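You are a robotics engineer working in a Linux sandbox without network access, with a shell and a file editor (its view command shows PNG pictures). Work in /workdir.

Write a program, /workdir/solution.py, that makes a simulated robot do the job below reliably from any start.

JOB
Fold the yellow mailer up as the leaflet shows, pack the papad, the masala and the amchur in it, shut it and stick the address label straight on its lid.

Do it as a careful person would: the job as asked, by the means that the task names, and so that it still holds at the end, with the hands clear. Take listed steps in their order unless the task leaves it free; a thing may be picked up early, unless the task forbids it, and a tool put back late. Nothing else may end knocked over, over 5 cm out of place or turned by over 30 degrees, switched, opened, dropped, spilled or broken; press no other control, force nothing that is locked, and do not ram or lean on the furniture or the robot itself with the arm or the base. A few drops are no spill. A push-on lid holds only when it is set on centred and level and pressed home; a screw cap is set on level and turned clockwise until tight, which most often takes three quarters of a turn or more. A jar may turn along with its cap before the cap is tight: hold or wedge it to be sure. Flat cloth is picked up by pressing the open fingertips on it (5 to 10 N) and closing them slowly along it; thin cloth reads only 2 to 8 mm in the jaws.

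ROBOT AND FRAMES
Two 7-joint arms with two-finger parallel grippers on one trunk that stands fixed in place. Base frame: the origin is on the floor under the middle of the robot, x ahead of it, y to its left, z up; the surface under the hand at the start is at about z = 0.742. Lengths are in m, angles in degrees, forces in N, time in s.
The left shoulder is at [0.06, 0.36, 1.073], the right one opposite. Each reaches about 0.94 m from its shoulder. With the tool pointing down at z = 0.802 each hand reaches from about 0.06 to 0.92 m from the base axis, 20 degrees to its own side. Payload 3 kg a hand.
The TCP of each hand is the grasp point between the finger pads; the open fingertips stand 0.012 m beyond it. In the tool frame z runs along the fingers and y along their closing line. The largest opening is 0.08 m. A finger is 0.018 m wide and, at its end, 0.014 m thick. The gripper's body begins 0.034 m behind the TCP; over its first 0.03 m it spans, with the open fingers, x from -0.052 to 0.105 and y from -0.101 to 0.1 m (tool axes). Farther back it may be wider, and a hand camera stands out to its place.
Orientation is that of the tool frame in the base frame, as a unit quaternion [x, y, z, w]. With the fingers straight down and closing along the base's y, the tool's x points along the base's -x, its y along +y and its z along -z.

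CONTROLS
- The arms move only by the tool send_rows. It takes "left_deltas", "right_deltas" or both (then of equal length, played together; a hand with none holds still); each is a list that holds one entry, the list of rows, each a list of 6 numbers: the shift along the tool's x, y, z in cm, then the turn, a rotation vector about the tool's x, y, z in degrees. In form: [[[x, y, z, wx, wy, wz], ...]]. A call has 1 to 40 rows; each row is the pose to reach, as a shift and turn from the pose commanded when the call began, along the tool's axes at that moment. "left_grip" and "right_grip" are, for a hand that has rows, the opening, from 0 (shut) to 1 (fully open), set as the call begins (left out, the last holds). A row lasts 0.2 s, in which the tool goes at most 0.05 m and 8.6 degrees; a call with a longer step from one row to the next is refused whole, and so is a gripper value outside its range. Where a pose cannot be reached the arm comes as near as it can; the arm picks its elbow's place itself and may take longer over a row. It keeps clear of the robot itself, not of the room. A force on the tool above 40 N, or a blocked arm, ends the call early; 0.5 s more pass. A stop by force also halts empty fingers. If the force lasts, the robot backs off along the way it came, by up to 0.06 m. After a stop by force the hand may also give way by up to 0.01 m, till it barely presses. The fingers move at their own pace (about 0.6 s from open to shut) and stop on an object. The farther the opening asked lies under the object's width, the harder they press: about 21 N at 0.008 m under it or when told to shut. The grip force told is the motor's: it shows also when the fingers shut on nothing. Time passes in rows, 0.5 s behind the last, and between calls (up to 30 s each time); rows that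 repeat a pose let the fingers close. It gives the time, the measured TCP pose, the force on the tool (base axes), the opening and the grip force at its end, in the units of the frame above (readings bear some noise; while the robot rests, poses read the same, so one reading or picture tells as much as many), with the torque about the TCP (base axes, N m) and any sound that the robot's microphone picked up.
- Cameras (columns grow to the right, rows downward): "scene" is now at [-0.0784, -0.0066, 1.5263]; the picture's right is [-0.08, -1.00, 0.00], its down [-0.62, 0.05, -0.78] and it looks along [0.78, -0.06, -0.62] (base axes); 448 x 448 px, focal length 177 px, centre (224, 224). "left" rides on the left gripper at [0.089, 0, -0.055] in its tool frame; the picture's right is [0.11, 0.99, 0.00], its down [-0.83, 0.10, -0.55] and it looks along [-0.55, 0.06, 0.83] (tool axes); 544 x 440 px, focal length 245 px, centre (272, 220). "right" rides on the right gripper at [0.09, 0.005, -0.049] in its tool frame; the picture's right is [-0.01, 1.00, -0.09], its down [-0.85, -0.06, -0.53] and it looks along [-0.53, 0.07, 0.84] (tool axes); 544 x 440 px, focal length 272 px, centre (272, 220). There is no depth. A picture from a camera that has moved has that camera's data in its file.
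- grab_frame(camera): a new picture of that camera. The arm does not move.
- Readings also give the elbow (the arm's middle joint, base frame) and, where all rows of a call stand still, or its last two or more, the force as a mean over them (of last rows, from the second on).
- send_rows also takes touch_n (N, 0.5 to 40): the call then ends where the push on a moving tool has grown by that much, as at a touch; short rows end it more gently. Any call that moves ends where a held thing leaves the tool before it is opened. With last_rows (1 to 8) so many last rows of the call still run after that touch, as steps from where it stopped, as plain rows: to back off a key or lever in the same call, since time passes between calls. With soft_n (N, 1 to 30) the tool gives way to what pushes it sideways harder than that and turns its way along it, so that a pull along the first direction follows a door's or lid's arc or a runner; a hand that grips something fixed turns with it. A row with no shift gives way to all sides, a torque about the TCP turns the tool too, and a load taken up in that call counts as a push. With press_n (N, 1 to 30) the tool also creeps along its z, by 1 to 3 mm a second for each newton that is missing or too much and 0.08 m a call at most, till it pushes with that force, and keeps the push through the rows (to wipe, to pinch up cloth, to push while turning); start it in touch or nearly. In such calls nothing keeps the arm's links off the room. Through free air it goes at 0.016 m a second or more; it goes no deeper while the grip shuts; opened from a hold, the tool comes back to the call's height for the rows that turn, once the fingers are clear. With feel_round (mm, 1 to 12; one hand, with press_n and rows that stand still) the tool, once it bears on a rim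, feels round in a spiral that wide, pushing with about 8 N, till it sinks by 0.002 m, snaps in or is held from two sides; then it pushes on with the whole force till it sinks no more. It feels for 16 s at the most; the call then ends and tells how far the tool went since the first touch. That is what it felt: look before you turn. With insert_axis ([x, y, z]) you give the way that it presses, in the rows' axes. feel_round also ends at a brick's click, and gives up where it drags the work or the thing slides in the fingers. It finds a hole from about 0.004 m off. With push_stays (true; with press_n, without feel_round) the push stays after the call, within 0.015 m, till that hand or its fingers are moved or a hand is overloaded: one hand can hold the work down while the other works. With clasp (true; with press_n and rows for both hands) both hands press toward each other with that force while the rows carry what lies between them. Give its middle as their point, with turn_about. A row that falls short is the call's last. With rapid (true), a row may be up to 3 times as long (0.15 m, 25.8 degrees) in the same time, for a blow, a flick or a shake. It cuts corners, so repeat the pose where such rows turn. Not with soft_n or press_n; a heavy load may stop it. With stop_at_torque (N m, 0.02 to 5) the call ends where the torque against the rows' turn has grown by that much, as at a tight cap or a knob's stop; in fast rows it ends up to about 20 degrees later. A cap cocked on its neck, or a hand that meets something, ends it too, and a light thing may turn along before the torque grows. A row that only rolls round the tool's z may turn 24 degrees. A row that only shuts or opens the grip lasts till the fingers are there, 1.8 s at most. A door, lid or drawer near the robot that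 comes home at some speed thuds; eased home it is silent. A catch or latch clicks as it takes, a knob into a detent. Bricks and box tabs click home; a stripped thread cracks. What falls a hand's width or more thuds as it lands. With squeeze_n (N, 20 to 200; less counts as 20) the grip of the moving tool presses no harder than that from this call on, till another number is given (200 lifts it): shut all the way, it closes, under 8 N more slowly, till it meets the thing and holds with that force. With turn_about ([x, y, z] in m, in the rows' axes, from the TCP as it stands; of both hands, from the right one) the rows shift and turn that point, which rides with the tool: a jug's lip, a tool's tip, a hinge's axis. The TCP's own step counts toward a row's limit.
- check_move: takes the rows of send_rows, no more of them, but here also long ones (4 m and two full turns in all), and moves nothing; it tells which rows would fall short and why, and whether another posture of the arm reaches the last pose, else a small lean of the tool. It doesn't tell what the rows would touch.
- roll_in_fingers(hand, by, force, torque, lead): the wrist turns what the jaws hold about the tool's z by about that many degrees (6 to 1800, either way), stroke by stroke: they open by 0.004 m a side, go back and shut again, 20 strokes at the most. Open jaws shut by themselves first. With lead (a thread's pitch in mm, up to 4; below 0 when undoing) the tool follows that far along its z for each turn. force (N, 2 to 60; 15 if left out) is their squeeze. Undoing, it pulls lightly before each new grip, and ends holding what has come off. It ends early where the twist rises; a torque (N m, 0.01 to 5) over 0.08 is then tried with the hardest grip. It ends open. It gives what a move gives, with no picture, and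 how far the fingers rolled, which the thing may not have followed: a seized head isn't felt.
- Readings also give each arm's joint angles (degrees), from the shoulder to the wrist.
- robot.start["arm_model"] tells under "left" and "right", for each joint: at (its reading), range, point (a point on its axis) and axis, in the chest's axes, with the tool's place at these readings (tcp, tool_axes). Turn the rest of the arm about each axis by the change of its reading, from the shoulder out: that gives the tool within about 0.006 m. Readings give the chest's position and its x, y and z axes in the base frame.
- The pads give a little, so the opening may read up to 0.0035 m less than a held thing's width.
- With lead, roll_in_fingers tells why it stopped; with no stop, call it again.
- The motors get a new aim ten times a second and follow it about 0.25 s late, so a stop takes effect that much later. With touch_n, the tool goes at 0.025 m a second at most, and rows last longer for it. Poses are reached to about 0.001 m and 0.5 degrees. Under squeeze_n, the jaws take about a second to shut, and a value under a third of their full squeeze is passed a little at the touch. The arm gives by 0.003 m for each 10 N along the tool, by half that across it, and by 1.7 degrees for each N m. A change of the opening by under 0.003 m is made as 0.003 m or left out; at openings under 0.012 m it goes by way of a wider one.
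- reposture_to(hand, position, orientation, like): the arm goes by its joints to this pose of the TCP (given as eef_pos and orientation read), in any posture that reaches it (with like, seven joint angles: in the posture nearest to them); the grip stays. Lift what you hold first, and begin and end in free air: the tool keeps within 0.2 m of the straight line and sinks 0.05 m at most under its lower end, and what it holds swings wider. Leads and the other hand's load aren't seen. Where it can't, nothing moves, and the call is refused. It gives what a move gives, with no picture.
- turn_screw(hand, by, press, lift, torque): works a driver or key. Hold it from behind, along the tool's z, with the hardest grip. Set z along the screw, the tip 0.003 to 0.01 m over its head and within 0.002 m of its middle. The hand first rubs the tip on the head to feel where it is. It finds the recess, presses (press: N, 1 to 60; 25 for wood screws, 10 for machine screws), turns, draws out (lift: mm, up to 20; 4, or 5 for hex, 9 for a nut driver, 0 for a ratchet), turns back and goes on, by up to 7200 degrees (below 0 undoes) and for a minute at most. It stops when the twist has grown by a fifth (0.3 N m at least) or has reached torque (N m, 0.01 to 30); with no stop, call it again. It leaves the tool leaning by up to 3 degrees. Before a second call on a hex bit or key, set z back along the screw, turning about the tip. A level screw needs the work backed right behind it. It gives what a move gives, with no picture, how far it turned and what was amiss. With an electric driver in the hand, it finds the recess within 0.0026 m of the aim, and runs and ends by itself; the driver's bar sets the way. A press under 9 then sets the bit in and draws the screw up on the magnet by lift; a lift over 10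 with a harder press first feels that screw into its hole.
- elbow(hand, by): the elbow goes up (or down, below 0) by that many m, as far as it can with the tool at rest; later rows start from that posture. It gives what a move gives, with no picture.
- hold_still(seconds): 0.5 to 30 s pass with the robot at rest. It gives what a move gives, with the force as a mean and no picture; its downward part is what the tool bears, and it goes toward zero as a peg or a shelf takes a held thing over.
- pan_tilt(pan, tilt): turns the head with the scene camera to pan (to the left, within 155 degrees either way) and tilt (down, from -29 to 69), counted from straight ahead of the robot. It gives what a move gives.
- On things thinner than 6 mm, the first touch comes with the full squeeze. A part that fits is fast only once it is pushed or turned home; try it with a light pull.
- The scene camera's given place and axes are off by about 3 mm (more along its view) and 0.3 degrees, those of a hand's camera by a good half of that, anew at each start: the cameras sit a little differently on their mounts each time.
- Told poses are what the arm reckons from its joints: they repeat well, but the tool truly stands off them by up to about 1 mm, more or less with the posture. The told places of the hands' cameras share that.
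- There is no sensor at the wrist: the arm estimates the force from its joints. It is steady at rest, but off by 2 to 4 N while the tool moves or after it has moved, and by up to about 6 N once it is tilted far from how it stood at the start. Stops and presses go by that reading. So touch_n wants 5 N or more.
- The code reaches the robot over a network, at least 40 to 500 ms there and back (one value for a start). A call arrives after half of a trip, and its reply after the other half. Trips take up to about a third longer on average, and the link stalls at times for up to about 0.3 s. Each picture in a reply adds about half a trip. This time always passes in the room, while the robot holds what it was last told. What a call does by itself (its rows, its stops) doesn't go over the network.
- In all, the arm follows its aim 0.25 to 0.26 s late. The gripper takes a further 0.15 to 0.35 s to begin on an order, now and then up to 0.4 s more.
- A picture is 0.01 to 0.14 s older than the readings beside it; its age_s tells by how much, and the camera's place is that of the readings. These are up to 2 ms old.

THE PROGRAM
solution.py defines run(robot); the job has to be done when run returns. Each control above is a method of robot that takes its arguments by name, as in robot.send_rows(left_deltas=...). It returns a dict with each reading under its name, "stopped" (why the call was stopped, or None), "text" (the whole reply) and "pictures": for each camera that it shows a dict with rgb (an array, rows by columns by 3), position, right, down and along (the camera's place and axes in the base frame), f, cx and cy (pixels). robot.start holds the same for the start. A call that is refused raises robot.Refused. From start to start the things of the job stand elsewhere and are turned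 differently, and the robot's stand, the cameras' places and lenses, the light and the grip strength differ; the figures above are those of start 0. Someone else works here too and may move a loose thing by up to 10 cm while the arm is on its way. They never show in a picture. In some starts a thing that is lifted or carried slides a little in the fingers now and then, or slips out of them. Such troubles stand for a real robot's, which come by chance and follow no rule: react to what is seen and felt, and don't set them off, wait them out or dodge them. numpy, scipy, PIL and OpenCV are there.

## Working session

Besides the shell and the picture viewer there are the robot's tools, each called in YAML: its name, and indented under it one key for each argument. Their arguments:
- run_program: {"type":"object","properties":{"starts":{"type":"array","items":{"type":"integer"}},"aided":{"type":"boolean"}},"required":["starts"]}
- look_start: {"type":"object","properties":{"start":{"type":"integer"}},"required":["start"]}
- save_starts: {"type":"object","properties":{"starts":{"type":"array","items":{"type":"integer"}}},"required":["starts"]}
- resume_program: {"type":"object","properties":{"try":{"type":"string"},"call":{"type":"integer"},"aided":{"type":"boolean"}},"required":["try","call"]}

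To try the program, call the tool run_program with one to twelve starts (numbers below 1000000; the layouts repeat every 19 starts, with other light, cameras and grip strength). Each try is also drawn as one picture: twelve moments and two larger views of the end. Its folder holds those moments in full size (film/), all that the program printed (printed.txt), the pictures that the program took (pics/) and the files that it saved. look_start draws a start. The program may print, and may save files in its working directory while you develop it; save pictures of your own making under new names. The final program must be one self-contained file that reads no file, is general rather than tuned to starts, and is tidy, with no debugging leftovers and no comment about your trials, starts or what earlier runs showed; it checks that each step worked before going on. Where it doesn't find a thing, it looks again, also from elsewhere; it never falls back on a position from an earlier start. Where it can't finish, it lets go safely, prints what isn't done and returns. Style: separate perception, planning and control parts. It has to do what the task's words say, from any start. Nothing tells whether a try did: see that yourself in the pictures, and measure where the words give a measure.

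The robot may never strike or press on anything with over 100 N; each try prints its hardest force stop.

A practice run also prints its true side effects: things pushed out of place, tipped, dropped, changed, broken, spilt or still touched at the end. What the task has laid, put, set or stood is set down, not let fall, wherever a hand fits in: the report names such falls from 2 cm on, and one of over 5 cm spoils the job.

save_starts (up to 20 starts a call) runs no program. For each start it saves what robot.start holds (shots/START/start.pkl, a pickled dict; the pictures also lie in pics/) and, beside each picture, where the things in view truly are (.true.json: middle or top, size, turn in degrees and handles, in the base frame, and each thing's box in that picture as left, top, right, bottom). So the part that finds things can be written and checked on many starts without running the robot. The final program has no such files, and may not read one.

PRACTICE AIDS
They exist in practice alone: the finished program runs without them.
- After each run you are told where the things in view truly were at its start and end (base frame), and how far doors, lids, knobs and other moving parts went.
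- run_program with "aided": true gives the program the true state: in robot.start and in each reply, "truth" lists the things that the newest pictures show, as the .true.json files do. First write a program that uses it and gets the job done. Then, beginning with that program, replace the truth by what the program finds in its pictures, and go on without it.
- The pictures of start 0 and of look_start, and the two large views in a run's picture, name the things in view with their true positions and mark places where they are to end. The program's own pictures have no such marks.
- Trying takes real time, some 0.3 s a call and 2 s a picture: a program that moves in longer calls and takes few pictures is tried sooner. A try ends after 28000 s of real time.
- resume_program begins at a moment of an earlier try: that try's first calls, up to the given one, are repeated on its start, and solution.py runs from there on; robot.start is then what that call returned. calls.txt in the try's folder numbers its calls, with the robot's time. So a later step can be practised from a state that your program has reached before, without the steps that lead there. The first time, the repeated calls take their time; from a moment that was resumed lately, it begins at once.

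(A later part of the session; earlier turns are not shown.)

```bash
cd /workdir && ls && wc -l src/* dev/*.py dev/*.sh && cat src/a_geometry.py
```

```text
__pycache__
dev
pics
runs
shots
solution.py
src
start0
tmp
   211 src/a_geometry.py
   198 src/b_fit.py
   180 src/c_room.py
   199 src/d_1folds.py
   165 src/d_2layout.py
    96 src/e_arms.py
   129 dev/base.py
    25 dev/clear.py
    15 dev/data.py
    57 dev/dry.py
    31 dev/e1.py
    37 dev/e2.py
    18 dev/e3.py
    22 dev/fitc.py
    19 dev/fitc2.py
    59 dev/kin.py
    34 dev/lib.py
    40 dev/model.py
    15 dev/mont.py
    43 dev/opt_ear.py
    22 dev/opt_ear2.py
     5 dev/raw.py
   295 dev/seq.py
    48 dev/seq1.py
   134 dev/seq2.py
    27 dev/spy.py
    30 dev/x.py
    27 dev/x_label.py
     2 dev/last.sh
     2 dev/mk.sh
  2185 total
"""Folds a roll-end mailer, packs three cartons in it, shuts it and sticks the address label on.

The file has four parts: geometry, perception, planning and control.
Lengths are in metres, angles in degrees, forces in newtons.
"""
import heapq
import math
from dataclasses import dataclass, field, replace

import cv2
import numpy as np
from scipy.spatial.transform import Rotation

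# ======================================================================================
# Geometry
# ======================================================================================

HANDS = ('left', 'right')
OTHER = {'left': 'right', 'right': 'left'}
SIGN = {'left': -1, 'right': 1}     # the side of the mailer (its u axis) on which a hand works
TIP = 0.0127                        # from the TCP to the end of the fingers
FINGER = 0.014                      # thickness of a finger
JAWS = 0.08                         # widest opening
CARD = 0.003                        # thickness of the mailer's card
RIM = 0.0066                        # width of the strip on top of a double wall
UP = np.array([0., 0., 1.])
DOWN = np.diag([-1., 1., -1.])
SQUARE = np.array([[-1, -1], [1, -1], [1, 1], [-1, 1]]) / 2


def unit(v):
    v = np.asarray(v, float)
    return v / np.maximum(np.linalg.norm(v, axis=-1, keepdims=True), 1e-12)


def cs(angle):
    return math.cos(math.radians(angle)), math.sin(math.radians(angle))


def wrap(angle, period=360):
    return (angle + period / 2) % period - period / 2


def turn(vector):
    """The rotation matrix of a rotation vector given in degrees."""
    size = math.hypot(*vector)
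    if size < 1e-9:
        return np.eye(3)
    x, y, z = (part / size for part in vector)
    cross = np.array([[0, -z, y], [z, 0, -x], [-y, x, 0]])
    c, s = cs(size)
    return np.eye(3) + s * cross + (1 - c) * cross @ cross


def rz(angle):
    return turn((0, 0, angle))


def tool_axes(pose):
    """A hand's pose is [x, y, z, yaw, lean toward x, lean toward y]; these are its tool axes."""
    return turn((-pose[5], pose[4], 0)) @ rz(pose[3]) @ DOWN


def pose_of(position, axes, near_yaw):
    up = -axes[:, 2]
    lean = unit(up[:2]) * math.degrees(math.atan2(math.hypot(*up[:2]), up[2]))
    upright = turn((lean[1], -lean[0], 0)) @ axes @ DOWN
    yaw = math.degrees(math.atan2(upright[1, 0], upright[0, 0]))
    return np.array([*position, near_yaw + wrap(yaw - near_yaw), *lean])


def tip_pose(point, yaw, lean=(0, 0), offset=(0, 0, 0)):
    """The pose that brings the middle of the fingers' end, plus an offset in tool axes, to a point."""
    pose = np.array([0, 0, 0, yaw, *lean], float)
    pose[:3] = point - tool_axes(pose) @ (np.add(offset, (0, 0, TIP)))
    return pose


def tip_of(pose):
    return pose[:3] + tool_axes(pose)[:, 2] * TIP


def shifted(pose, by):
    return pose + np.r_[by, 0, 0, 0]


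def raised(pose, by):
    return shifted(pose, by * UP)


def shoulder(hand):
    return np.array([0.06, -0.36 * SIGN[hand]])


def bearing(hand, point):
    """The direction from a shoulder to a point: the yaw at which that hand's wrist is not rolled."""
    x, y = point[:2] - shoulder(hand)
    return math.degrees(math.atan2(y, x))


def lift(flat, z):
    """Points of the plane, at a height."""
    flat = np.asarray(flat, float)
    return np.concatenate([flat, np.full(flat.shape[:-1] + (1,), z)], -1)


def hand_balls(pose, opening):
    """Balls (middle and radius) that cover a hand."""
    balls = [(0, s * (opening / 2 + y), z, r) for s in (-1, 1) for y, z, r in ((.007, .003, .015), (.017, -.022, .019))]
    balls += [(0, y, -0.066, 0.037) for y in (-0.072, -0.036, 0, 0.036, 0.072)]
    balls += [(-0.04, 0, -0.063, 0.026), (0.055, 0, -0.085, 0.016), (0.094, 0, -0.063, 0.024)]
    balls += [(0, 0, -z, 0.052) for z in (0.13, 0.18, 0.23)]
    balls = np.array(balls)
    balls[:, :3] = balls[:, :3] @ tool_axes(pose).T + pose[:3]
    return balls


@dataclass
class Block:
    """An upright cuboid: the middle of its foot, its turn and its size."""
    x: float
    y: float
    z: float
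    yaw: float
    length: float
    width: float
    height: float

    @property
    def origin(self):
        return np.array([self.x, self.y, self.z])

    def to_base(self, points):
        return np.asarray(points, float) @ rz(self.yaw).T + self.origin

    def to_local(self, points):
        return (np.asarray(points, float) - self.origin) @ rz(self.yaw)

    def corners(self, z=0.):
        return self.to_base(lift(SQUARE * (self.length, self.width), z))

    def gap(self, points):
        """How far points of the plane lie outside the footprint; negative inside."""
        out = np.abs((points[..., :2] - (self.x, self.y)) @ rz(self.yaw)[:2, :2]) - (self.length / 2, self.width / 2)
        return np.linalg.norm(np.maximum(out, 0), axis=-1) + np.minimum(out.max(-1), 0)

    def slabs(self):
        """Name -> (outline half way through the thickness, vector from there to one face)."""
        return {'body': (self.corners(self.height / 2), UP * self.height / 2)}

    def get(self, name):
        return getattr(self, name)

    def but(self, **values):
        return replace(self, **values)


@dataclass
class Mailer(Block):
    """The mailer: its floor and its hinge angles. Its u axis points right, its v axis toward the lid."""
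    angles: dict = field(default_factory=dict)

    def get(self, name):
        return getattr(self, name) if hasattr(self, name) else self.angles.get(name, 0.)

    def but(self, **values):
        hinges = {name: values.pop(name) for name in list(values) if not hasattr(self, name)}
        return replace(self, angles={**self.angles, **hinges}, **values)

    def pattern(self):
        """Panel name -> (parent, point on its hinge, direction away from it, outline) on the flat blank."""
        a, b, h = self.length / 2, self.width / 2, self.height
        wing, flap, ear = h - 0.0095, 0.9 * h - 0.002, 0.9 * b + 0.001
        e, w, f = a - 0.003, a - 0.0105, a - 0.0153
        v1, v2 = b + h, 3 * b + h - 0.002
        u1, u2, u3 = a + h, a + h + RIM, a + 2 * h + RIM - 0.002

        def band(u, low, high):
            return [(-u, low), (u, low), (u, high), (-u, high)]

        corner = [(f + 0.025 * (c - 1), v2 + flap + 0.025 * (s - 1)) for c, s in map(cs, (0, 22.5, 45, 67.5, 90))]
        panels = {
            'floor': (None, (0, 0), (1, 0), band(a, -b, b)),
            'front': ('floor', (0, -b), (0, -1), band(e, 0.0004 - v1, -b)),
            'back': ('floor', (0, b), (0, 1), band(e, b, v1)),
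            'lid': ('back', (0, v1), (0, 1), band(w, v1, v2)),
            'flap': ('lid', (0, v2), (0, 1), [(-f, v2), (f, v2)] + corner + [(-u, v) for u, v in corner[::-1]])}
        ear_shape = [(e, b + 0.002), (e + ear - 0.004, b + 0.0025), (e + ear, b + 0.0065), (e + ear, b + 0.69 * h),
                     (e + 0.47 * ear, v1 - 0.004), (e, v1 - 0.003)]
        curve = [(0, 0.003), (0.2, 0.005), (0.45, 0.012), (0.7, 0.024), (0.88, 0.036), (1, 0.047)]
        wing_shape = [(w + k * wing, v1 + d) for k, d in curve] + [(w + wing, v2 - 0.0075 - wing / 3), (w, v2 - 0.0075)]
        for side, s in SIGN.items():
            def add(name, parent, hinge, shape, t=1):
                panels[f'{side}_{name}'] = parent, (s * hinge, 0), (s, 0), [(s * u, t * v) for u, v in shape][::s * t]
            add('outer', 'floor', a, [(a, -b - 0.0015), (u1, -b - 0.0015), (u1, b + 0.0015), (a, b + 0.0015)])
            add('rim', side + '_outer', u1, [(u1, CARD - b), (u2, CARD - b), (u2, b - CARD), (u1, b - CARD)])
            add('inner', side + '_rim', u2, [(u2, CARD - b), (u3, 0.006 - b), (u3, b - 0.006), (u2, b - CARD)])
            add('front_ear', 'front', e, ear_shape, -1)
            add('back_ear', 'back', e, ear_shape)
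            add('wing', 'lid', w, wing_shape)
        return panels

    def slabs(self):
        placed, out = {None: (rz(self.yaw), self.origin)}, {}
        for name, (parent, at, away, outline) in self.pattern().items():
            axes, origin = placed[parent]
            at = np.array([*at, CARD / 2])
            fold = turn((self.get(name) * away[1], -self.get(name) * away[0], 0))
            axes, origin = placed[name] = axes @ fold, origin + axes @ (at - fold @ at)
            out[name] = lift(outline, CARD / 2) @ axes.T + origin, axes[:, 2] * CARD / 2
        return out
```

```bash
cd /workdir && cat src/d_1folds.py src/e_arms.py
```

```text
# ======================================================================================
# Planning
# ======================================================================================

BACK_OF_FINGER = JAWS / 2 + FINGER      # from the tool's axis to the back of a wide open finger
SIDE_OPENING = 0.044                    # the jaws while a side wall is rolled
SIDE_V = -0.022                         # where along a side wall the fingers work, clear of the lid


def at(block, point, twist=0, lean=(0, 0), offset=(0, 0, 0)):
    """The hand pose for a point of a block's frame. With no twist, the hand's camera is on the block's near side."""
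    return tip_pose(block.to_base(point), block.yaw + 90 + twist, rz(block.yaw)[:2, :2] @ lean, offset)


def nudged(block, pose, u=0., v=0., z=0.):
    return shifted(pose, rz(block.yaw) @ (u, v, z))


def between(corners, weights):
    """Evenly spread values from corner to corner, one for each weighted unit of change."""
    values = []
    for start, end in zip(corners, corners[1:]):
        count = math.ceil(np.abs(np.subtract(end, start))[:len(weights)] @ weights)
        values += list(np.linspace(start, end, max(count, 1) + 1)[1:])
    return values


def watch_pose(box, hand):
    s = SIGN[hand]
    return at(box, (s * 0.15, -0.07, 0.25), s * 55, (s * 10, -6))


def standby_pose(box, hand):
    return at(box, (SIGN[hand] * 0.22, -0.03, 0.11))


def floor_hold(box, hand, u):
    """Holds the floor down while the other hand raises the front or the back wall."""
    return at(box, (u, 0.015, 0.0045), 0, (0, 15)) if hand == 'left' else at(box, (u, -0.012, CARD), 0, (0, 3))


def crease_hold(box, hand):
    """One finger on the floor, near the back wall, and one on the side panel."""
    return at(box, (SIGN[hand] * (box.length / 2 + 0.026), box.width / 2 - 0.047, CARD))


def panel_hold(box, hand, twist=70, lean=0):
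    s = SIGN[hand]
    return at(box, (s * (box.length / 2 + box.height + 0.03), 0, CARD + lean / 1e4), s * twist, (s * lean, 0))


def wall_hold(box, hand, u, back):
    """One finger on the top edge of the front wall, the hand leaning out of the way."""
    s, v = SIGN[hand], -box.width / 2 - min(box.height * cs(box.get('front'))[0] + 0.002, 0.007)
    return at(box, (s * u, v, box.height), s * 30, (s * 16, -back), (0, s * JAWS / 2, 0))


def pry_pose(box, hinge, out, twist, angle, radius, z=0.):
    """The back of a finger against a panel's free edge, `radius` from its hinge."""
    (c, s), out = cs(angle), np.array(out, float)
    point = (*(hinge + out * (radius * c + CARD / 2 * s)), CARD / 2 * (1 - c) + radius * s + z)
    return at(box, point, twist, -out, (0, -BACK_OF_FINGER, 0))


def front_pry(box):
    return (lambda *where: pry_pose(box, (0.035, -box.width / 2), (0, -1), 90, *where)), box.height - 0.0015


def front_pose(box, angle):
    """The back of a finger under the front wall, which stands at this angle."""
    (c, s), radius = cs(angle), box.height - 0.0015
    radius, overlap = (radius, np.clip(radius * s - 0.001, 0, 0.012)) if angle <= 90 else (radius - 0.012, 0)
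    out = radius * c + CARD / 2 * s - 0.0025 * max(c, 0)
    return at(box, (0.06, -box.width / 2 - out, CARD / 2 * (1 - c) + radius * s), 90,
              (np.clip((angle - 10) / 4, 0, 15), 1), (0, -BACK_OF_FINGER, -overlap))


def back_lever(box):
    """The back wall is raised by the far edge of the left wing: that place's u, and its distance from the hinge."""
    return -box.length / 2 - 0.009, box.height + box.width - 0.0175


def back_pry(box):
    u, radius = back_lever(box)
    return (lambda *where: pry_pose(box, (u, box.width / 2), (0, 1), -71, *where)), radius


def back_pose(box, angle):
    (c, s), (u, radius) = cs(angle), back_lever(box)
    radius, overlap = (radius, np.interp(angle, (50, 80), (0.005, 0.014))) if angle <= 90 else (radius - 0.014, 0)
    point = (u, box.width / 2 + radius * c + CARD / 2 * s - 0.002 * max(c, 0),
             max(0.001, CARD / 2 * (1 - c) + radius * s - overlap))
    lean = -np.clip(angle - 8, 0, 25), np.clip((angle - 10) * 0.6, 0, 15) - 1
    return at(box, point, -71 - min(19, angle / 4), lean, (0, -BACK_OF_FINGER, 0))


def ear_pose(box, hand, wall, angle):
    """The back of a finger against an ear of the front or back wall."""
    s, t, overlap = SIGN[hand], 1 if wall == 'back' else -1, 0.012
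    out, up = cs(np.interp(angle, (-12, 15), (np.clip(box.get(wall) - 2, 74, 87), 87)))
    upward, inward, sideways = np.array([0, t * out, up]), np.array([0, -t * up, out]), np.array([s, 0., 0.])
    c, sine = cs(angle)
    along, normal = sideways * c + inward * sine, inward * c - sideways * sine
    point = (np.array([s * (box.length / 2 - 0.0033), t * box.width / 2, CARD / 2]) - normal * CARD / 2
             + upward * (0.69 * box.height - 0.0135 - t * 0.0025) + along * (0.45 * box.width - overlap * (angle >= 90)))
    twist = s * t * np.interp(angle, (15, 55), (35, 0))
    lean = np.interp(angle, (15, 55), (30, 22)) * np.array(cs(twist - 90)) * (t > 0)
    return at(box, point, twist, lean, (-t * (0.009 - overlap * (angle < 90)), s * BACK_OF_FINGER, -0.002))


def side_pose(box, hand, hinge, outer=0, curl=0, overlap=0., bite=0., lean=-1):
    """The inner finger at the free edge of a side panel whose outer wall stands at `outer`, its inner wall at
    `curl` to that. The finger first pushes with its back, then with its end, and at last pulls with its pad."""
    s, slope, radius = SIGN[hand], outer + curl, box.height - 0.002
    c, sine = cs(slope)
    if slope <= 90 - lean:
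        offset = (0, s * (SIDE_OPENING / 2 + FINGER), -overlap)
    elif slope <= 180 - lean:
        radius, offset = radius - overlap, (0, s * (SIDE_OPENING / 2 + FINGER), 0)
    else:
        radius, offset = radius - overlap - FINGER, (0, s * SIDE_OPENING / 2, 0)
    u, z = (np.array([hinge - bite, CARD / 2]) + box.height * np.array(cs(outer)) + RIM * np.array(cs(outer + curl / 2))
            + CARD / 2 * np.array([sine, -c]) + radius * np.array([c, sine]))
    return at(box, (s * u, SIDE_V, z), 0, (s * lean, 0), offset)


def side_strokes(box, hand, hinge):
    """Raises the inner panel, then the outer wall under it, and rolls the inner panel over into the box."""
    strokes = [
        [(0, 0, 0, .003, -1), (0, 2, 0, .003, -1), (0, 6, 0, .003, -1), (0, 25, .001, .003, -1),
         (0, 40, .002, .0025, -1), (0, 56, .004, .0015, 14), (0, 78, .013, 0, 16)],
        [(45, 76, .013, 0, 14)], [(90, 76, .013, 0, 8)], [(90, 90, .011, 0, 0)], [(90, 115, .007, 0, 0)],
        [(90, 140, -.002, 0, 0)]]
    strokes = [before[-1:] + stroke for before, stroke in zip([[]] + strokes, strokes)]
    return [[side_pose(box, hand, hinge, *values) for values in between(stroke, (1 / 6, 1 / 9))] for stroke in strokes]


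def lock_pose(box, hand, u, z, lean=0):
    """Astride a double wall, with the palm `z` above it; the lean swings the fingertips outward."""
    return at(box, (u, SIDE_V, box.height + z), 0, (-SIGN[hand] * lean, 0), (0, 0, -0.047))


def wing_pose(box, hand, angle, gap=0.):
    (c, sine), s, radius = cs(angle), SIGN[hand], box.height - 0.017
    point = (s * (box.length / 2 - 0.011 + radius * c + (CARD / 2 + gap) * sine),
             box.width / 2 - 0.002 - radius * sine + (CARD / 2 + gap) * c, box.height + 0.052)
    return at(box, point, 0, (s * 35, -np.interp(angle, (30, 90), (0, 8))),
              (0.008 * np.clip((90 - angle) / 10, -1, 1), s * BACK_OF_FINGER, 0))


def flap_point(box, lid, flap, radius):
    """The v and z of a point on the outside of the tuck flap."""
    (c, s), reach = cs(lid), box.width - 0.0033
    knee = np.array([box.width / 2 - reach * s, box.height + CARD / 2 + reach * c])
    c, s = cs(lid + flap)
    return knee + radius * np.array([-s, c]) + CARD / 2 * np.array([c, s])


def flap_pose(box, lid, flap, above=0.):
    """Shut fingers on the flap's edge, then on its back."""
    length = 0.9 * box.height
    radius, across = (length, 0.002) if lid + flap <= 90 else (length - 0.016, -FINGER)
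    v, z = flap_point(box, lid, flap, radius)
    return at(box, (0.025, v, z + above), 90, (0, -np.interp(lid + flap, (95, 160), (0, 15))), (0, across, 0))


def flap_way(box, *corners):
    return [flap_pose(box, *values) for values in between(corners, (0.2, 0.1))]


def knee_pose(box, lid, flap, opening, above=0.):
    """The jaws astride the crease between lid and flap, the near pad on the flap."""
    v, z = flap_point(box, lid, flap, 0.032)
    return at(box, (0, v, z + above), 90, (0, -np.interp(lid, (25, 65), (0, 25))), (0, opening / 2, 0))


def tuck_way(box, opening):
    """Slides the flap down behind the front wall while the far finger brings the lid down."""
    return [at(box, (0, v - box.width / 2, box.height + z), 90, (0, -lean), (0, opening / 2, 0))
            for lean, v, z in ((22, 0.006, 0.004), (12, -0.001, 0.003), (4, -0.002, 0.003), (0, -0.002, 0.001))]


def working_poses(box):
    """The poses that take the hands farthest from the mailer, or nearest to the table: (hand, pose, opening)."""
    poses = [('left', floor_hold(box, 'left', 0), JAWS), ('right', panel_hold(box, 'right', 90, 10), JAWS),
             ('right', flap_pose(box, 2, 0), 0), ('left', nudged(box, back_pose(box, 2), v=0.02), JAWS)]
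    poses += [('right', front_pose(box, angle), JAWS) for angle in (5, 145)]
    poses += [('left', back_pose(box, angle), JAWS) for angle in (20, 35, 150)]
    for hand, s in SIGN.items():
        poses += [(hand, pose, JAWS) for pose in (
            wall_hold(box, hand, 0.07, 18), nudged(box, wing_pose(box, hand, 0, 0.012), u=s * 0.035),
            ear_pose(box, hand, 'back', 20), ear_pose(box, hand, 'back', 140),
            *(nudged(box, ear_pose(box, hand, wall, angle), u=s * out)
              for wall in ('front', 'back') for angle, out in ((-12, 0.045), (66, 0.07))))]
        poses += [(hand, side_pose(box, hand, box.length / 2, *values), SIDE_OPENING)
                  for values in ((0, 0, 0, -0.007), (0, 56, 0.004, 0, 14))]
    return poses


# ======================================================================================
# Control
# ======================================================================================

class Failed(Exception):
    """A step did not work."""


def eased(distance, angle, step, swing):
    """Shares of a straight move, one for each row, that start and end gently."""
    distance = max(distance, 1e-6)
    longest = min(step, swing * distance / max(angle, 1e-6))
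    if distance <= min(0.012, longest) * (1 + 1e-6):
        return [1.]
    for count in range(2, 9999):
        row = np.arange(count)
        sizes = np.minimum(0.006 + 0.011 * np.minimum(row + 0.6, count - 1 - row), longest)
        if sizes.sum() >= distance * (1 - 1e-6):
            break
    return np.cumsum(sizes) / sizes.sum()


class Arms:
    """Moves the hands through poses of the base frame, and reads the robot's senses."""

    def __init__(self, robot):
        self.robot = robot
        self.reply = robot.hold_still(seconds=0.5)
        self.aim = {hand: self.pose(hand) for hand in HANDS}
        self.mounts = {camera: np.zeros(6) for camera in HANDS + ('scene',)}

    def pose(self, hand):
        position = np.array(self.reply[hand + '_eef_pos'])
        axes = Rotation.from_quat(self.reply[hand + '_orientation']).as_matrix()
        return pose_of(position, axes, bearing(hand, position) - SIGN[hand] * self.joints(hand)[6])

    def joints(self, hand):
        return np.array(self.reply[hand + '_joint angles'])

    def force(self, hand):
        return np.array(self.reply[hand + '_force'])

    def opening(self, hand):
        return self.reply[hand + '_gripper_width']

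    def look(self, camera):
        picture = self.robot.grab_frame(camera=camera)['pictures'][camera]
        balls = np.vstack([hand_balls(self.pose(hand), self.opening(hand)) for hand in HANDS])
        return View(camera, picture, self.mounts[camera], balls)

    def wait(self, seconds):
        self.reply = self.robot.hold_still(seconds=seconds)

    def rows(self, hand, poses):
        start, axes = self.aim[hand][:3], tool_axes(self.aim[hand])
        return [np.r_[(pose[:3] - start) @ axes * 100,
                      Rotation.from_matrix(axes.T @ tool_axes(pose)).as_rotvec(degrees=True)].tolist() for pose in poses]

    def move(self, ways, opening=None, step=0.04, swing=8., hold=0, **options):
        """Takes each hand in `ways` through its poses. Returns whether nothing cut the move short."""
        ways = {hand: np.atleast_2d(way) for hand, way in ways.items()}
        path = [np.array([self.aim[hand] for hand in ways])]
        for index in range(max(map(len, ways.values()))):
            start = path[-1]
            change = np.array([way[min(index, len(way) - 1)] for way in ways.values()]) - start
            angle = (np.abs(change[:, 3]) + np.linalg.norm(change[:, 4:], axis=1)).max()
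            shares = eased(np.linalg.norm(change[:, :3], axis=1).max(), angle, step, swing)
            path += [start + share * change for share in shares]
        path = np.array(path + path[-1:] * hold)
        while len(path) > 1:
            turned = np.abs(path[1:41] - path[0])[..., 3:].sum(-1).max(-1)
            count = np.cumprod(turned < 150).sum()
            order = dict(options)
            for index, hand in enumerate(ways):
                order[hand + '_deltas'] = [self.rows(hand, path[1:count + 1, index])]
                if opening is not None:
                    order[hand + '_grip'] = float(np.clip(opening / JAWS, 0, 1))
            self.reply = self.robot.send_rows(**order)
            path = path[count:]
            self.aim.update(zip(ways, path[0]))
            short = [hand for hand in ways if any(key.startswith(hand + ' hand out of reach') for key in self.reply)]
            if self.reply['stopped'] or short:
                self.aim.update({hand: self.pose(hand) for hand in (HANDS if self.reply['stopped'] else short)})
                return False
        return True

    def go(self, hand, way, opening=None, **options):
        return self.move({hand: way}, opening, **options)

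    def reposture(self, hand, pose, joints):
        self.reply = self.robot.reposture_to(
            hand=hand, position=pose[:3].tolist(), orientation=Rotation.from_matrix(tool_axes(pose)).as_quat().tolist(),
            like=np.asarray(joints, float).tolist())
        self.aim[hand] = pose.copy()
```

```bash
cd /workdir && cat src/d_2layout.py; cat tmp/g.py
```

```text
PIVOT = np.array([0, 0.03, 0])          # the point of the blank about which it is dragged round
NEAREST, FARTHEST = 0.35, 0.765         # comfortable level distances of a wrist from its shoulder


def shortfall(value, wanted):
    return np.maximum(wanted - value, 0)


def strain(hand, wrists):
    """How far wrist places lie outside the comfortable range of an arm."""
    distance = np.linalg.norm(wrists[..., :2] - shoulder(hand), axis=-1)
    return shortfall(distance, NEAREST) + shortfall(FARTHEST, distance)


def wrist_of(pose):
    return pose[:3] - 0.207 * tool_axes(pose)[:, 2]


def ball_gap(block, balls):
    above = balls[..., 2] - block.z - block.height
    return (np.where(above > 0, np.hypot(np.maximum(block.gap(balls), 0), above), block.gap(balls)) - balls[..., 3]).min(-1)


def room_gap(room, balls):
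    """The room that sets of balls leave to the feeder and to the leaflet, which leans back."""
    sheared = balls.copy()
    sheared[..., :2] -= 0.5 * (balls[..., 2:3] - room.table.z) * rz(room.leaflet.yaw)[:2, 1]
    return np.minimum(ball_gap(room.feeder, balls), ball_gap(room.leaflet, sheared))


def set_out(places, points):
    """Points (or balls) given about the origin, at each of many places [x, y, yaw]."""
    c, s = np.cos(np.radians(places[..., 2:])), np.sin(np.radians(places[..., 2:]))
    out = np.broadcast_to(points, places.shape[:-1] + points.shape).copy()
    out[..., 0] = places[..., :1] + c * points[:, 0] - s * points[:, 1]
    out[..., 1] = places[..., 1:2] + s * points[:, 0] + c * points[:, 1]
    return out


def blank_balls(box, filled):
    """The flat blank about the origin, as points on its outline and, if filled, all over it."""
    outlines = [outline for outline, _ in replace(box, x=0, y=0, yaw=0, angles={}).slabs().values()]
    points = np.vstack([np.linspace(outline, np.roll(outline, 1, 0), 4, endpoint=False).reshape(-1, 3) for outline in outlines])
    points = points[np.argsort(-np.linalg.norm((points - PIVOT)[:, :2], axis=1))]
    points = points[np.unique(np.round(points / 0.025), axis=0, return_index=True)[1]]
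    if filled:
        return lift(np.vstack([points] + [outline.mean(0) for outline in outlines]), 0)
    return lift(points[np.linalg.norm((points - PIVOT)[:, :2], axis=1) > 0.135], 0)


def work_balls(box):
    """What the blank and the working hands take up about the origin."""
    balls = np.vstack([hand_balls(pose, opening) for _, pose, opening in working_poses(box.but(x=0, y=0, yaw=0))])
    return np.vstack([balls, blank_balls(box, True)])


def plan_stations(box, room, cartons):
    """Places [x, y, yaw] of the mailer at which all the work can be done, the best first."""
    box = box.but(x=0, y=0, yaw=0, front=82, back=82)
    spots = room.table.to_base(lift(plane_grid((-0.3, -0.23), (0.2, -0.05), 0.01), 0)).reshape(-1, 3)[:, :2]
    places = np.vstack([lift(spots, yaw) for yaw in range(-90, -54, 5)])
    cost = ((places[:, 2] + 75) / 15) ** 2 + ((places[:, 0] - 0.56) / 0.1) ** 2 + (places[:, 1] / 0.15) ** 2
    for hand in HANDS:
        wrists = np.array([wrist_of(pose) for worker, pose, _ in working_poses(box) if worker == hand])
        cost += (strain(hand, set_out(places, wrists)).max(1) / 0.015) ** 2
    pressed = [tip_of(panel_hold(box, 'right')) + (0, v, 0) for v in (-0.04, 0.04)] + [(-box.length / 2 - 0.07, 0, 0)]
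    cost += (shortfall(-room.table.gap(set_out(places, np.vstack([box.corners(), pressed]))).max(1), 0.035) / 0.01) ** 2
    places, cost = places[np.argsort(cost)[:2000]], np.sort(cost)[:2000]
    balls = set_out(places, work_balls(box))
    cost += (shortfall(room_gap(room, balls), 0.03) / 0.008) ** 2
    cost += sum(1.0 * (ball_gap(carton, balls) < 0.02) for carton in cartons.values())
    return places[np.argsort(cost)], np.sort(cost)


def plan_drag(box, station, room, cartons):
    """The places [x, y, yaw] through which the flat blank goes to its station: shift, turn, shift."""
    start, goal = box.to_base(PIVOT)[:2], set_out(station, PIVOT[None])[0, :2]
    spots = np.vstack([np.linspace(start, goal, 5), plane_grid(np.minimum(start, goal) - 0.1,
                                                               np.maximum(start, goal) + 0.1, 0.025).reshape(-1, 2)])
    change = wrap(station[2] - box.yaw)
    turns = [change] + [change - math.copysign(360, change)] * int(abs(change) > 130)
    corners = np.array([[(*start, 0), (*spot, first * angle), (*spot, second * angle), (*goal, angle)]
                        for spot in spots for angle in turns
                        for first, second in ((0, 0), (0.5, 0.5), (1, 1), (0, 1), (0, 0.6), (0.3, 0.7))]) + (0, 0, box.yaw)
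    ways = np.concatenate([np.linspace(corners[:, k], corners[:, k + 1], 9, axis=1)[:, 1:] for k in range(3)], 1)
    balls = set_out(ways, blank_balls(box, False) - np.r_[PIVOT, 0])
    cost = np.linalg.norm(np.diff(corners, axis=1) * (1, 1, 0.003), axis=-1).sum(1) / 0.1
    cost += ((shortfall(room_gap(room, balls), 0.025) / 0.005) ** 2).mean(1)
    cost += ((shortfall(-room.table.gap(ways), 0.11) / 0.01) ** 2).mean(1)
    cost += sum(1.5 * (ball_gap(carton, balls).min(1) < 0.012) for carton in cartons.values())
    way = ways[cost.argmin()]
    return np.c_[set_out(way, -PIVOT[None])[:, 0, :2], way[:, 2]]


def drag_poses(box, way, height):
    """Both hands' poses, pressing on the blank either side of its pivot, as it goes along a way."""
    across = np.array([*cs(-90 - (box.yaw + way[-1, 2]) / 2), 0])
    twist = math.degrees(math.atan2(across[1], across[0]))
    twist -= 360 * round((box.yaw + 90 + twist) / 360)
    return {hand: [at(box.but(x=x, y=y, yaw=yaw), PIVOT + s * 0.1 * across + UP * height, twist + s * 90, s * 10 * across[:2])
                   for x, y, yaw in way] for hand, s in SIGN.items()}


def grip_pose(carton, hand):
    """The jaws across a carton's width, the wrist near the middle of its roll."""
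    easy = bearing(hand, carton.origin) + 20 * SIGN[hand]
    yaw = easy + wrap(carton.yaw - easy, 180)
    along = np.array([*cs(yaw), 0])
    return tip_pose(carton.origin - 0.008 * along + UP * (carton.height - 0.0105), yaw, -6 * along[:2])


def grip_cost(carton, hand, room, others):
    pose = grip_pose(carton, hand)
    balls = hand_balls(pose, carton.width + 0.024)
    gap = min([room_gap(room, balls)] + [ball_gap(other, balls) for other in others])
    return (strain(hand, wrist_of(pose)) / 0.02) ** 2 + (shortfall(gap, 0.005) / 0.005) ** 2


def plan_parking(carton, room, others, taken):
    """Where to put a carton so that it is clear of the balls `taken`: (cost, hand, place)."""
    spots = room.table.to_base(lift(plane_grid((-0.48, -0.28), (0.48, 0.28), 0.015), 0)).reshape(-1, 3)
    options = []
    for hand in HANDS:
        reach = (strain(hand, wrist_of(grip_pose(carton, hand))) / 0.02) ** 2
        near = spots[(strain(hand, spots) == 0) & (room.table.gap(spots) < -0.04)]
        near = near[(np.linalg.norm(near[:, None] - taken[:, :3], axis=-1) - taken[:, 3]).min(1) > 0.04]
        for x, y, _ in near:
            for twist in (-45, 0, 45, 90):
                place = carton.but(x=x, y=y, yaw=room.table.yaw + twist)
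                tight = shortfall(min(ball_gap(place, taken), -room.table.gap(place.corners()).max() + 0.01), 0.03)
                if tight < 0.018:
                    far = np.linalg.norm(place.origin - carton.origin) / 0.3
                    options.append((reach + far + (tight / 0.008) ** 2, hand, place))
    options = sorted(options, key=lambda option: option[0])
    best = (math.inf, None, None)
    for cost, hand, place in options:
        if cost < best[0]:
            apart = min([other.gap(np.vstack([place.corners(), place.origin])).min() for other in others] + [1])
            best = min(best, (cost + grip_cost(place, hand, room, others) + (shortfall(apart, 0.04) / 0.008) ** 2, hand, place),
                       key=lambda option: option[0])
    return best


def plan_layout(box, room, cartons):
    """The station, and the cartons to be put out of the way first: (station, [(name, hand, place)])."""
    stations, costs = plan_stations(box, room, cartons)
    plans = []
    while len(stations) and len(plans) < 4 and not any(plan[0] < costs[0] + 3 for plan in plans):
        station, cost, moves, lying = stations[0], costs[0], [], dict(cartons)
        swept = set_out(plan_drag(box, station, room, cartons), blank_balls(box, True) - (0, 0, 0, 0.008))
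        taken = np.vstack([swept.reshape(-1, 4), set_out(station, work_balls(box.but(front=82, back=82)))])
        taken = taken[taken[:, 2] - taken[:, 3] < box.z + 0.05]
        for name, carton in cartons.items():
            if ball_gap(carton, taken) < 0.02:
                extra, hand, lying[name] = plan_parking(carton, room, [lying[key] for key in lying if key != name], taken)
                cost += extra
                if hand is None:
                    break
                moves.append((name, hand, lying[name]))
        plans.append((cost, station, moves))
        distinct = np.linalg.norm((stations - station) * (1, 1, 0.004), axis=1) > 0.05
        stations, costs = stations[distinct], costs[distinct]
    return min(plans, key=lambda plan: plan[0])
exec(open('/workdir/dev/lib.py').read())
R=pickle.load(open('tmp/room.pkl','rb')); ims=[]
for n in range(19):
    m=Mailer(**pickle.load(open('tmp/cal.pkl','rb'))[n][0]); tb,lf,fd,lb=[Block(**b) for b in R[n]]; room=Room(tb,lf,fd); T=truth(n); C={k:tblock(T[k]) for k in CARTONS}; t=time.time()
    cost,st,moves=plan_layout(m,room,C); t=time.time()-t; way=plan_drag(m,st,room,C); s=m.but(x=st[0],y=st[1],yaw=st[2],front=82,back=82)
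    d={h:[np.linalg.norm(wrist_of(p)[:2]-shoulder(h)) for w,p,_ in working_poses(s) if w==h] for h in HANDS}
    B=set_out(st,work_balls(s))
    print(n,f'{t:.0f}s cost {cost:.1f}',st.round(2),f'gap {room_gap(room,B)*1000:.0f} drag {room_gap(room,set_out(way,blank_balls(m,False))).min()*1000:.0f} edge {-tb.gap(s.corners()).max()*1000:.0f}',*[f'{min(v):.2f}-{max(v):.2f}' for v in d.values()],[(k[0],h[0]) for k,h,_ in moves])
    im=np.zeros((240,375,3),'u1'); px=lambda P: np.int32(np.c_[(0.7-P[:,1])/0.004,(1.12-P[:,0])/0.004])
    for b in B:
        if b[3]>0 and b[2]-b[3]<m.z+0.08: cv2.circle(im,tuple(px(b[None])[0]),int(b[3]/0.004),(50,50,50),-1)
    for b in B:
        if b[3]>0 and b[2]-b[3]<m.z+0.03: cv2.circle(im,tuple(px(b[None])[0]),int(b[3]/0.004),(130,80,80),-1)
    for p in px(set_out(way,blank_balls(m,False)).reshape(-1,4)): cv2.circle(im,tuple(p),0,(0,110,110))
    for mm,c in ((m,(0,120,160)),(s.but(front=0,back=0),(0,255,255))):
        for o,_ in mm.slabs().values(): cv2.polylines(im,[px(o)],True,c,1)
    for b in (tb,lf,fd,*C.values()): cv2.polylines(im,[px(b.corners())],True,(255,255,255),1)
    for k,h,p in moves: cv2.polylines(im,[px(p.corners()),px(np.array([p.origin,C[k].origin]))],True,(0,255,0),1)
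    cv2.putText(im,str(n),(5,20),0,0.6,(0,255,0),1); ims.append(im)
sheet(ims,5)
```

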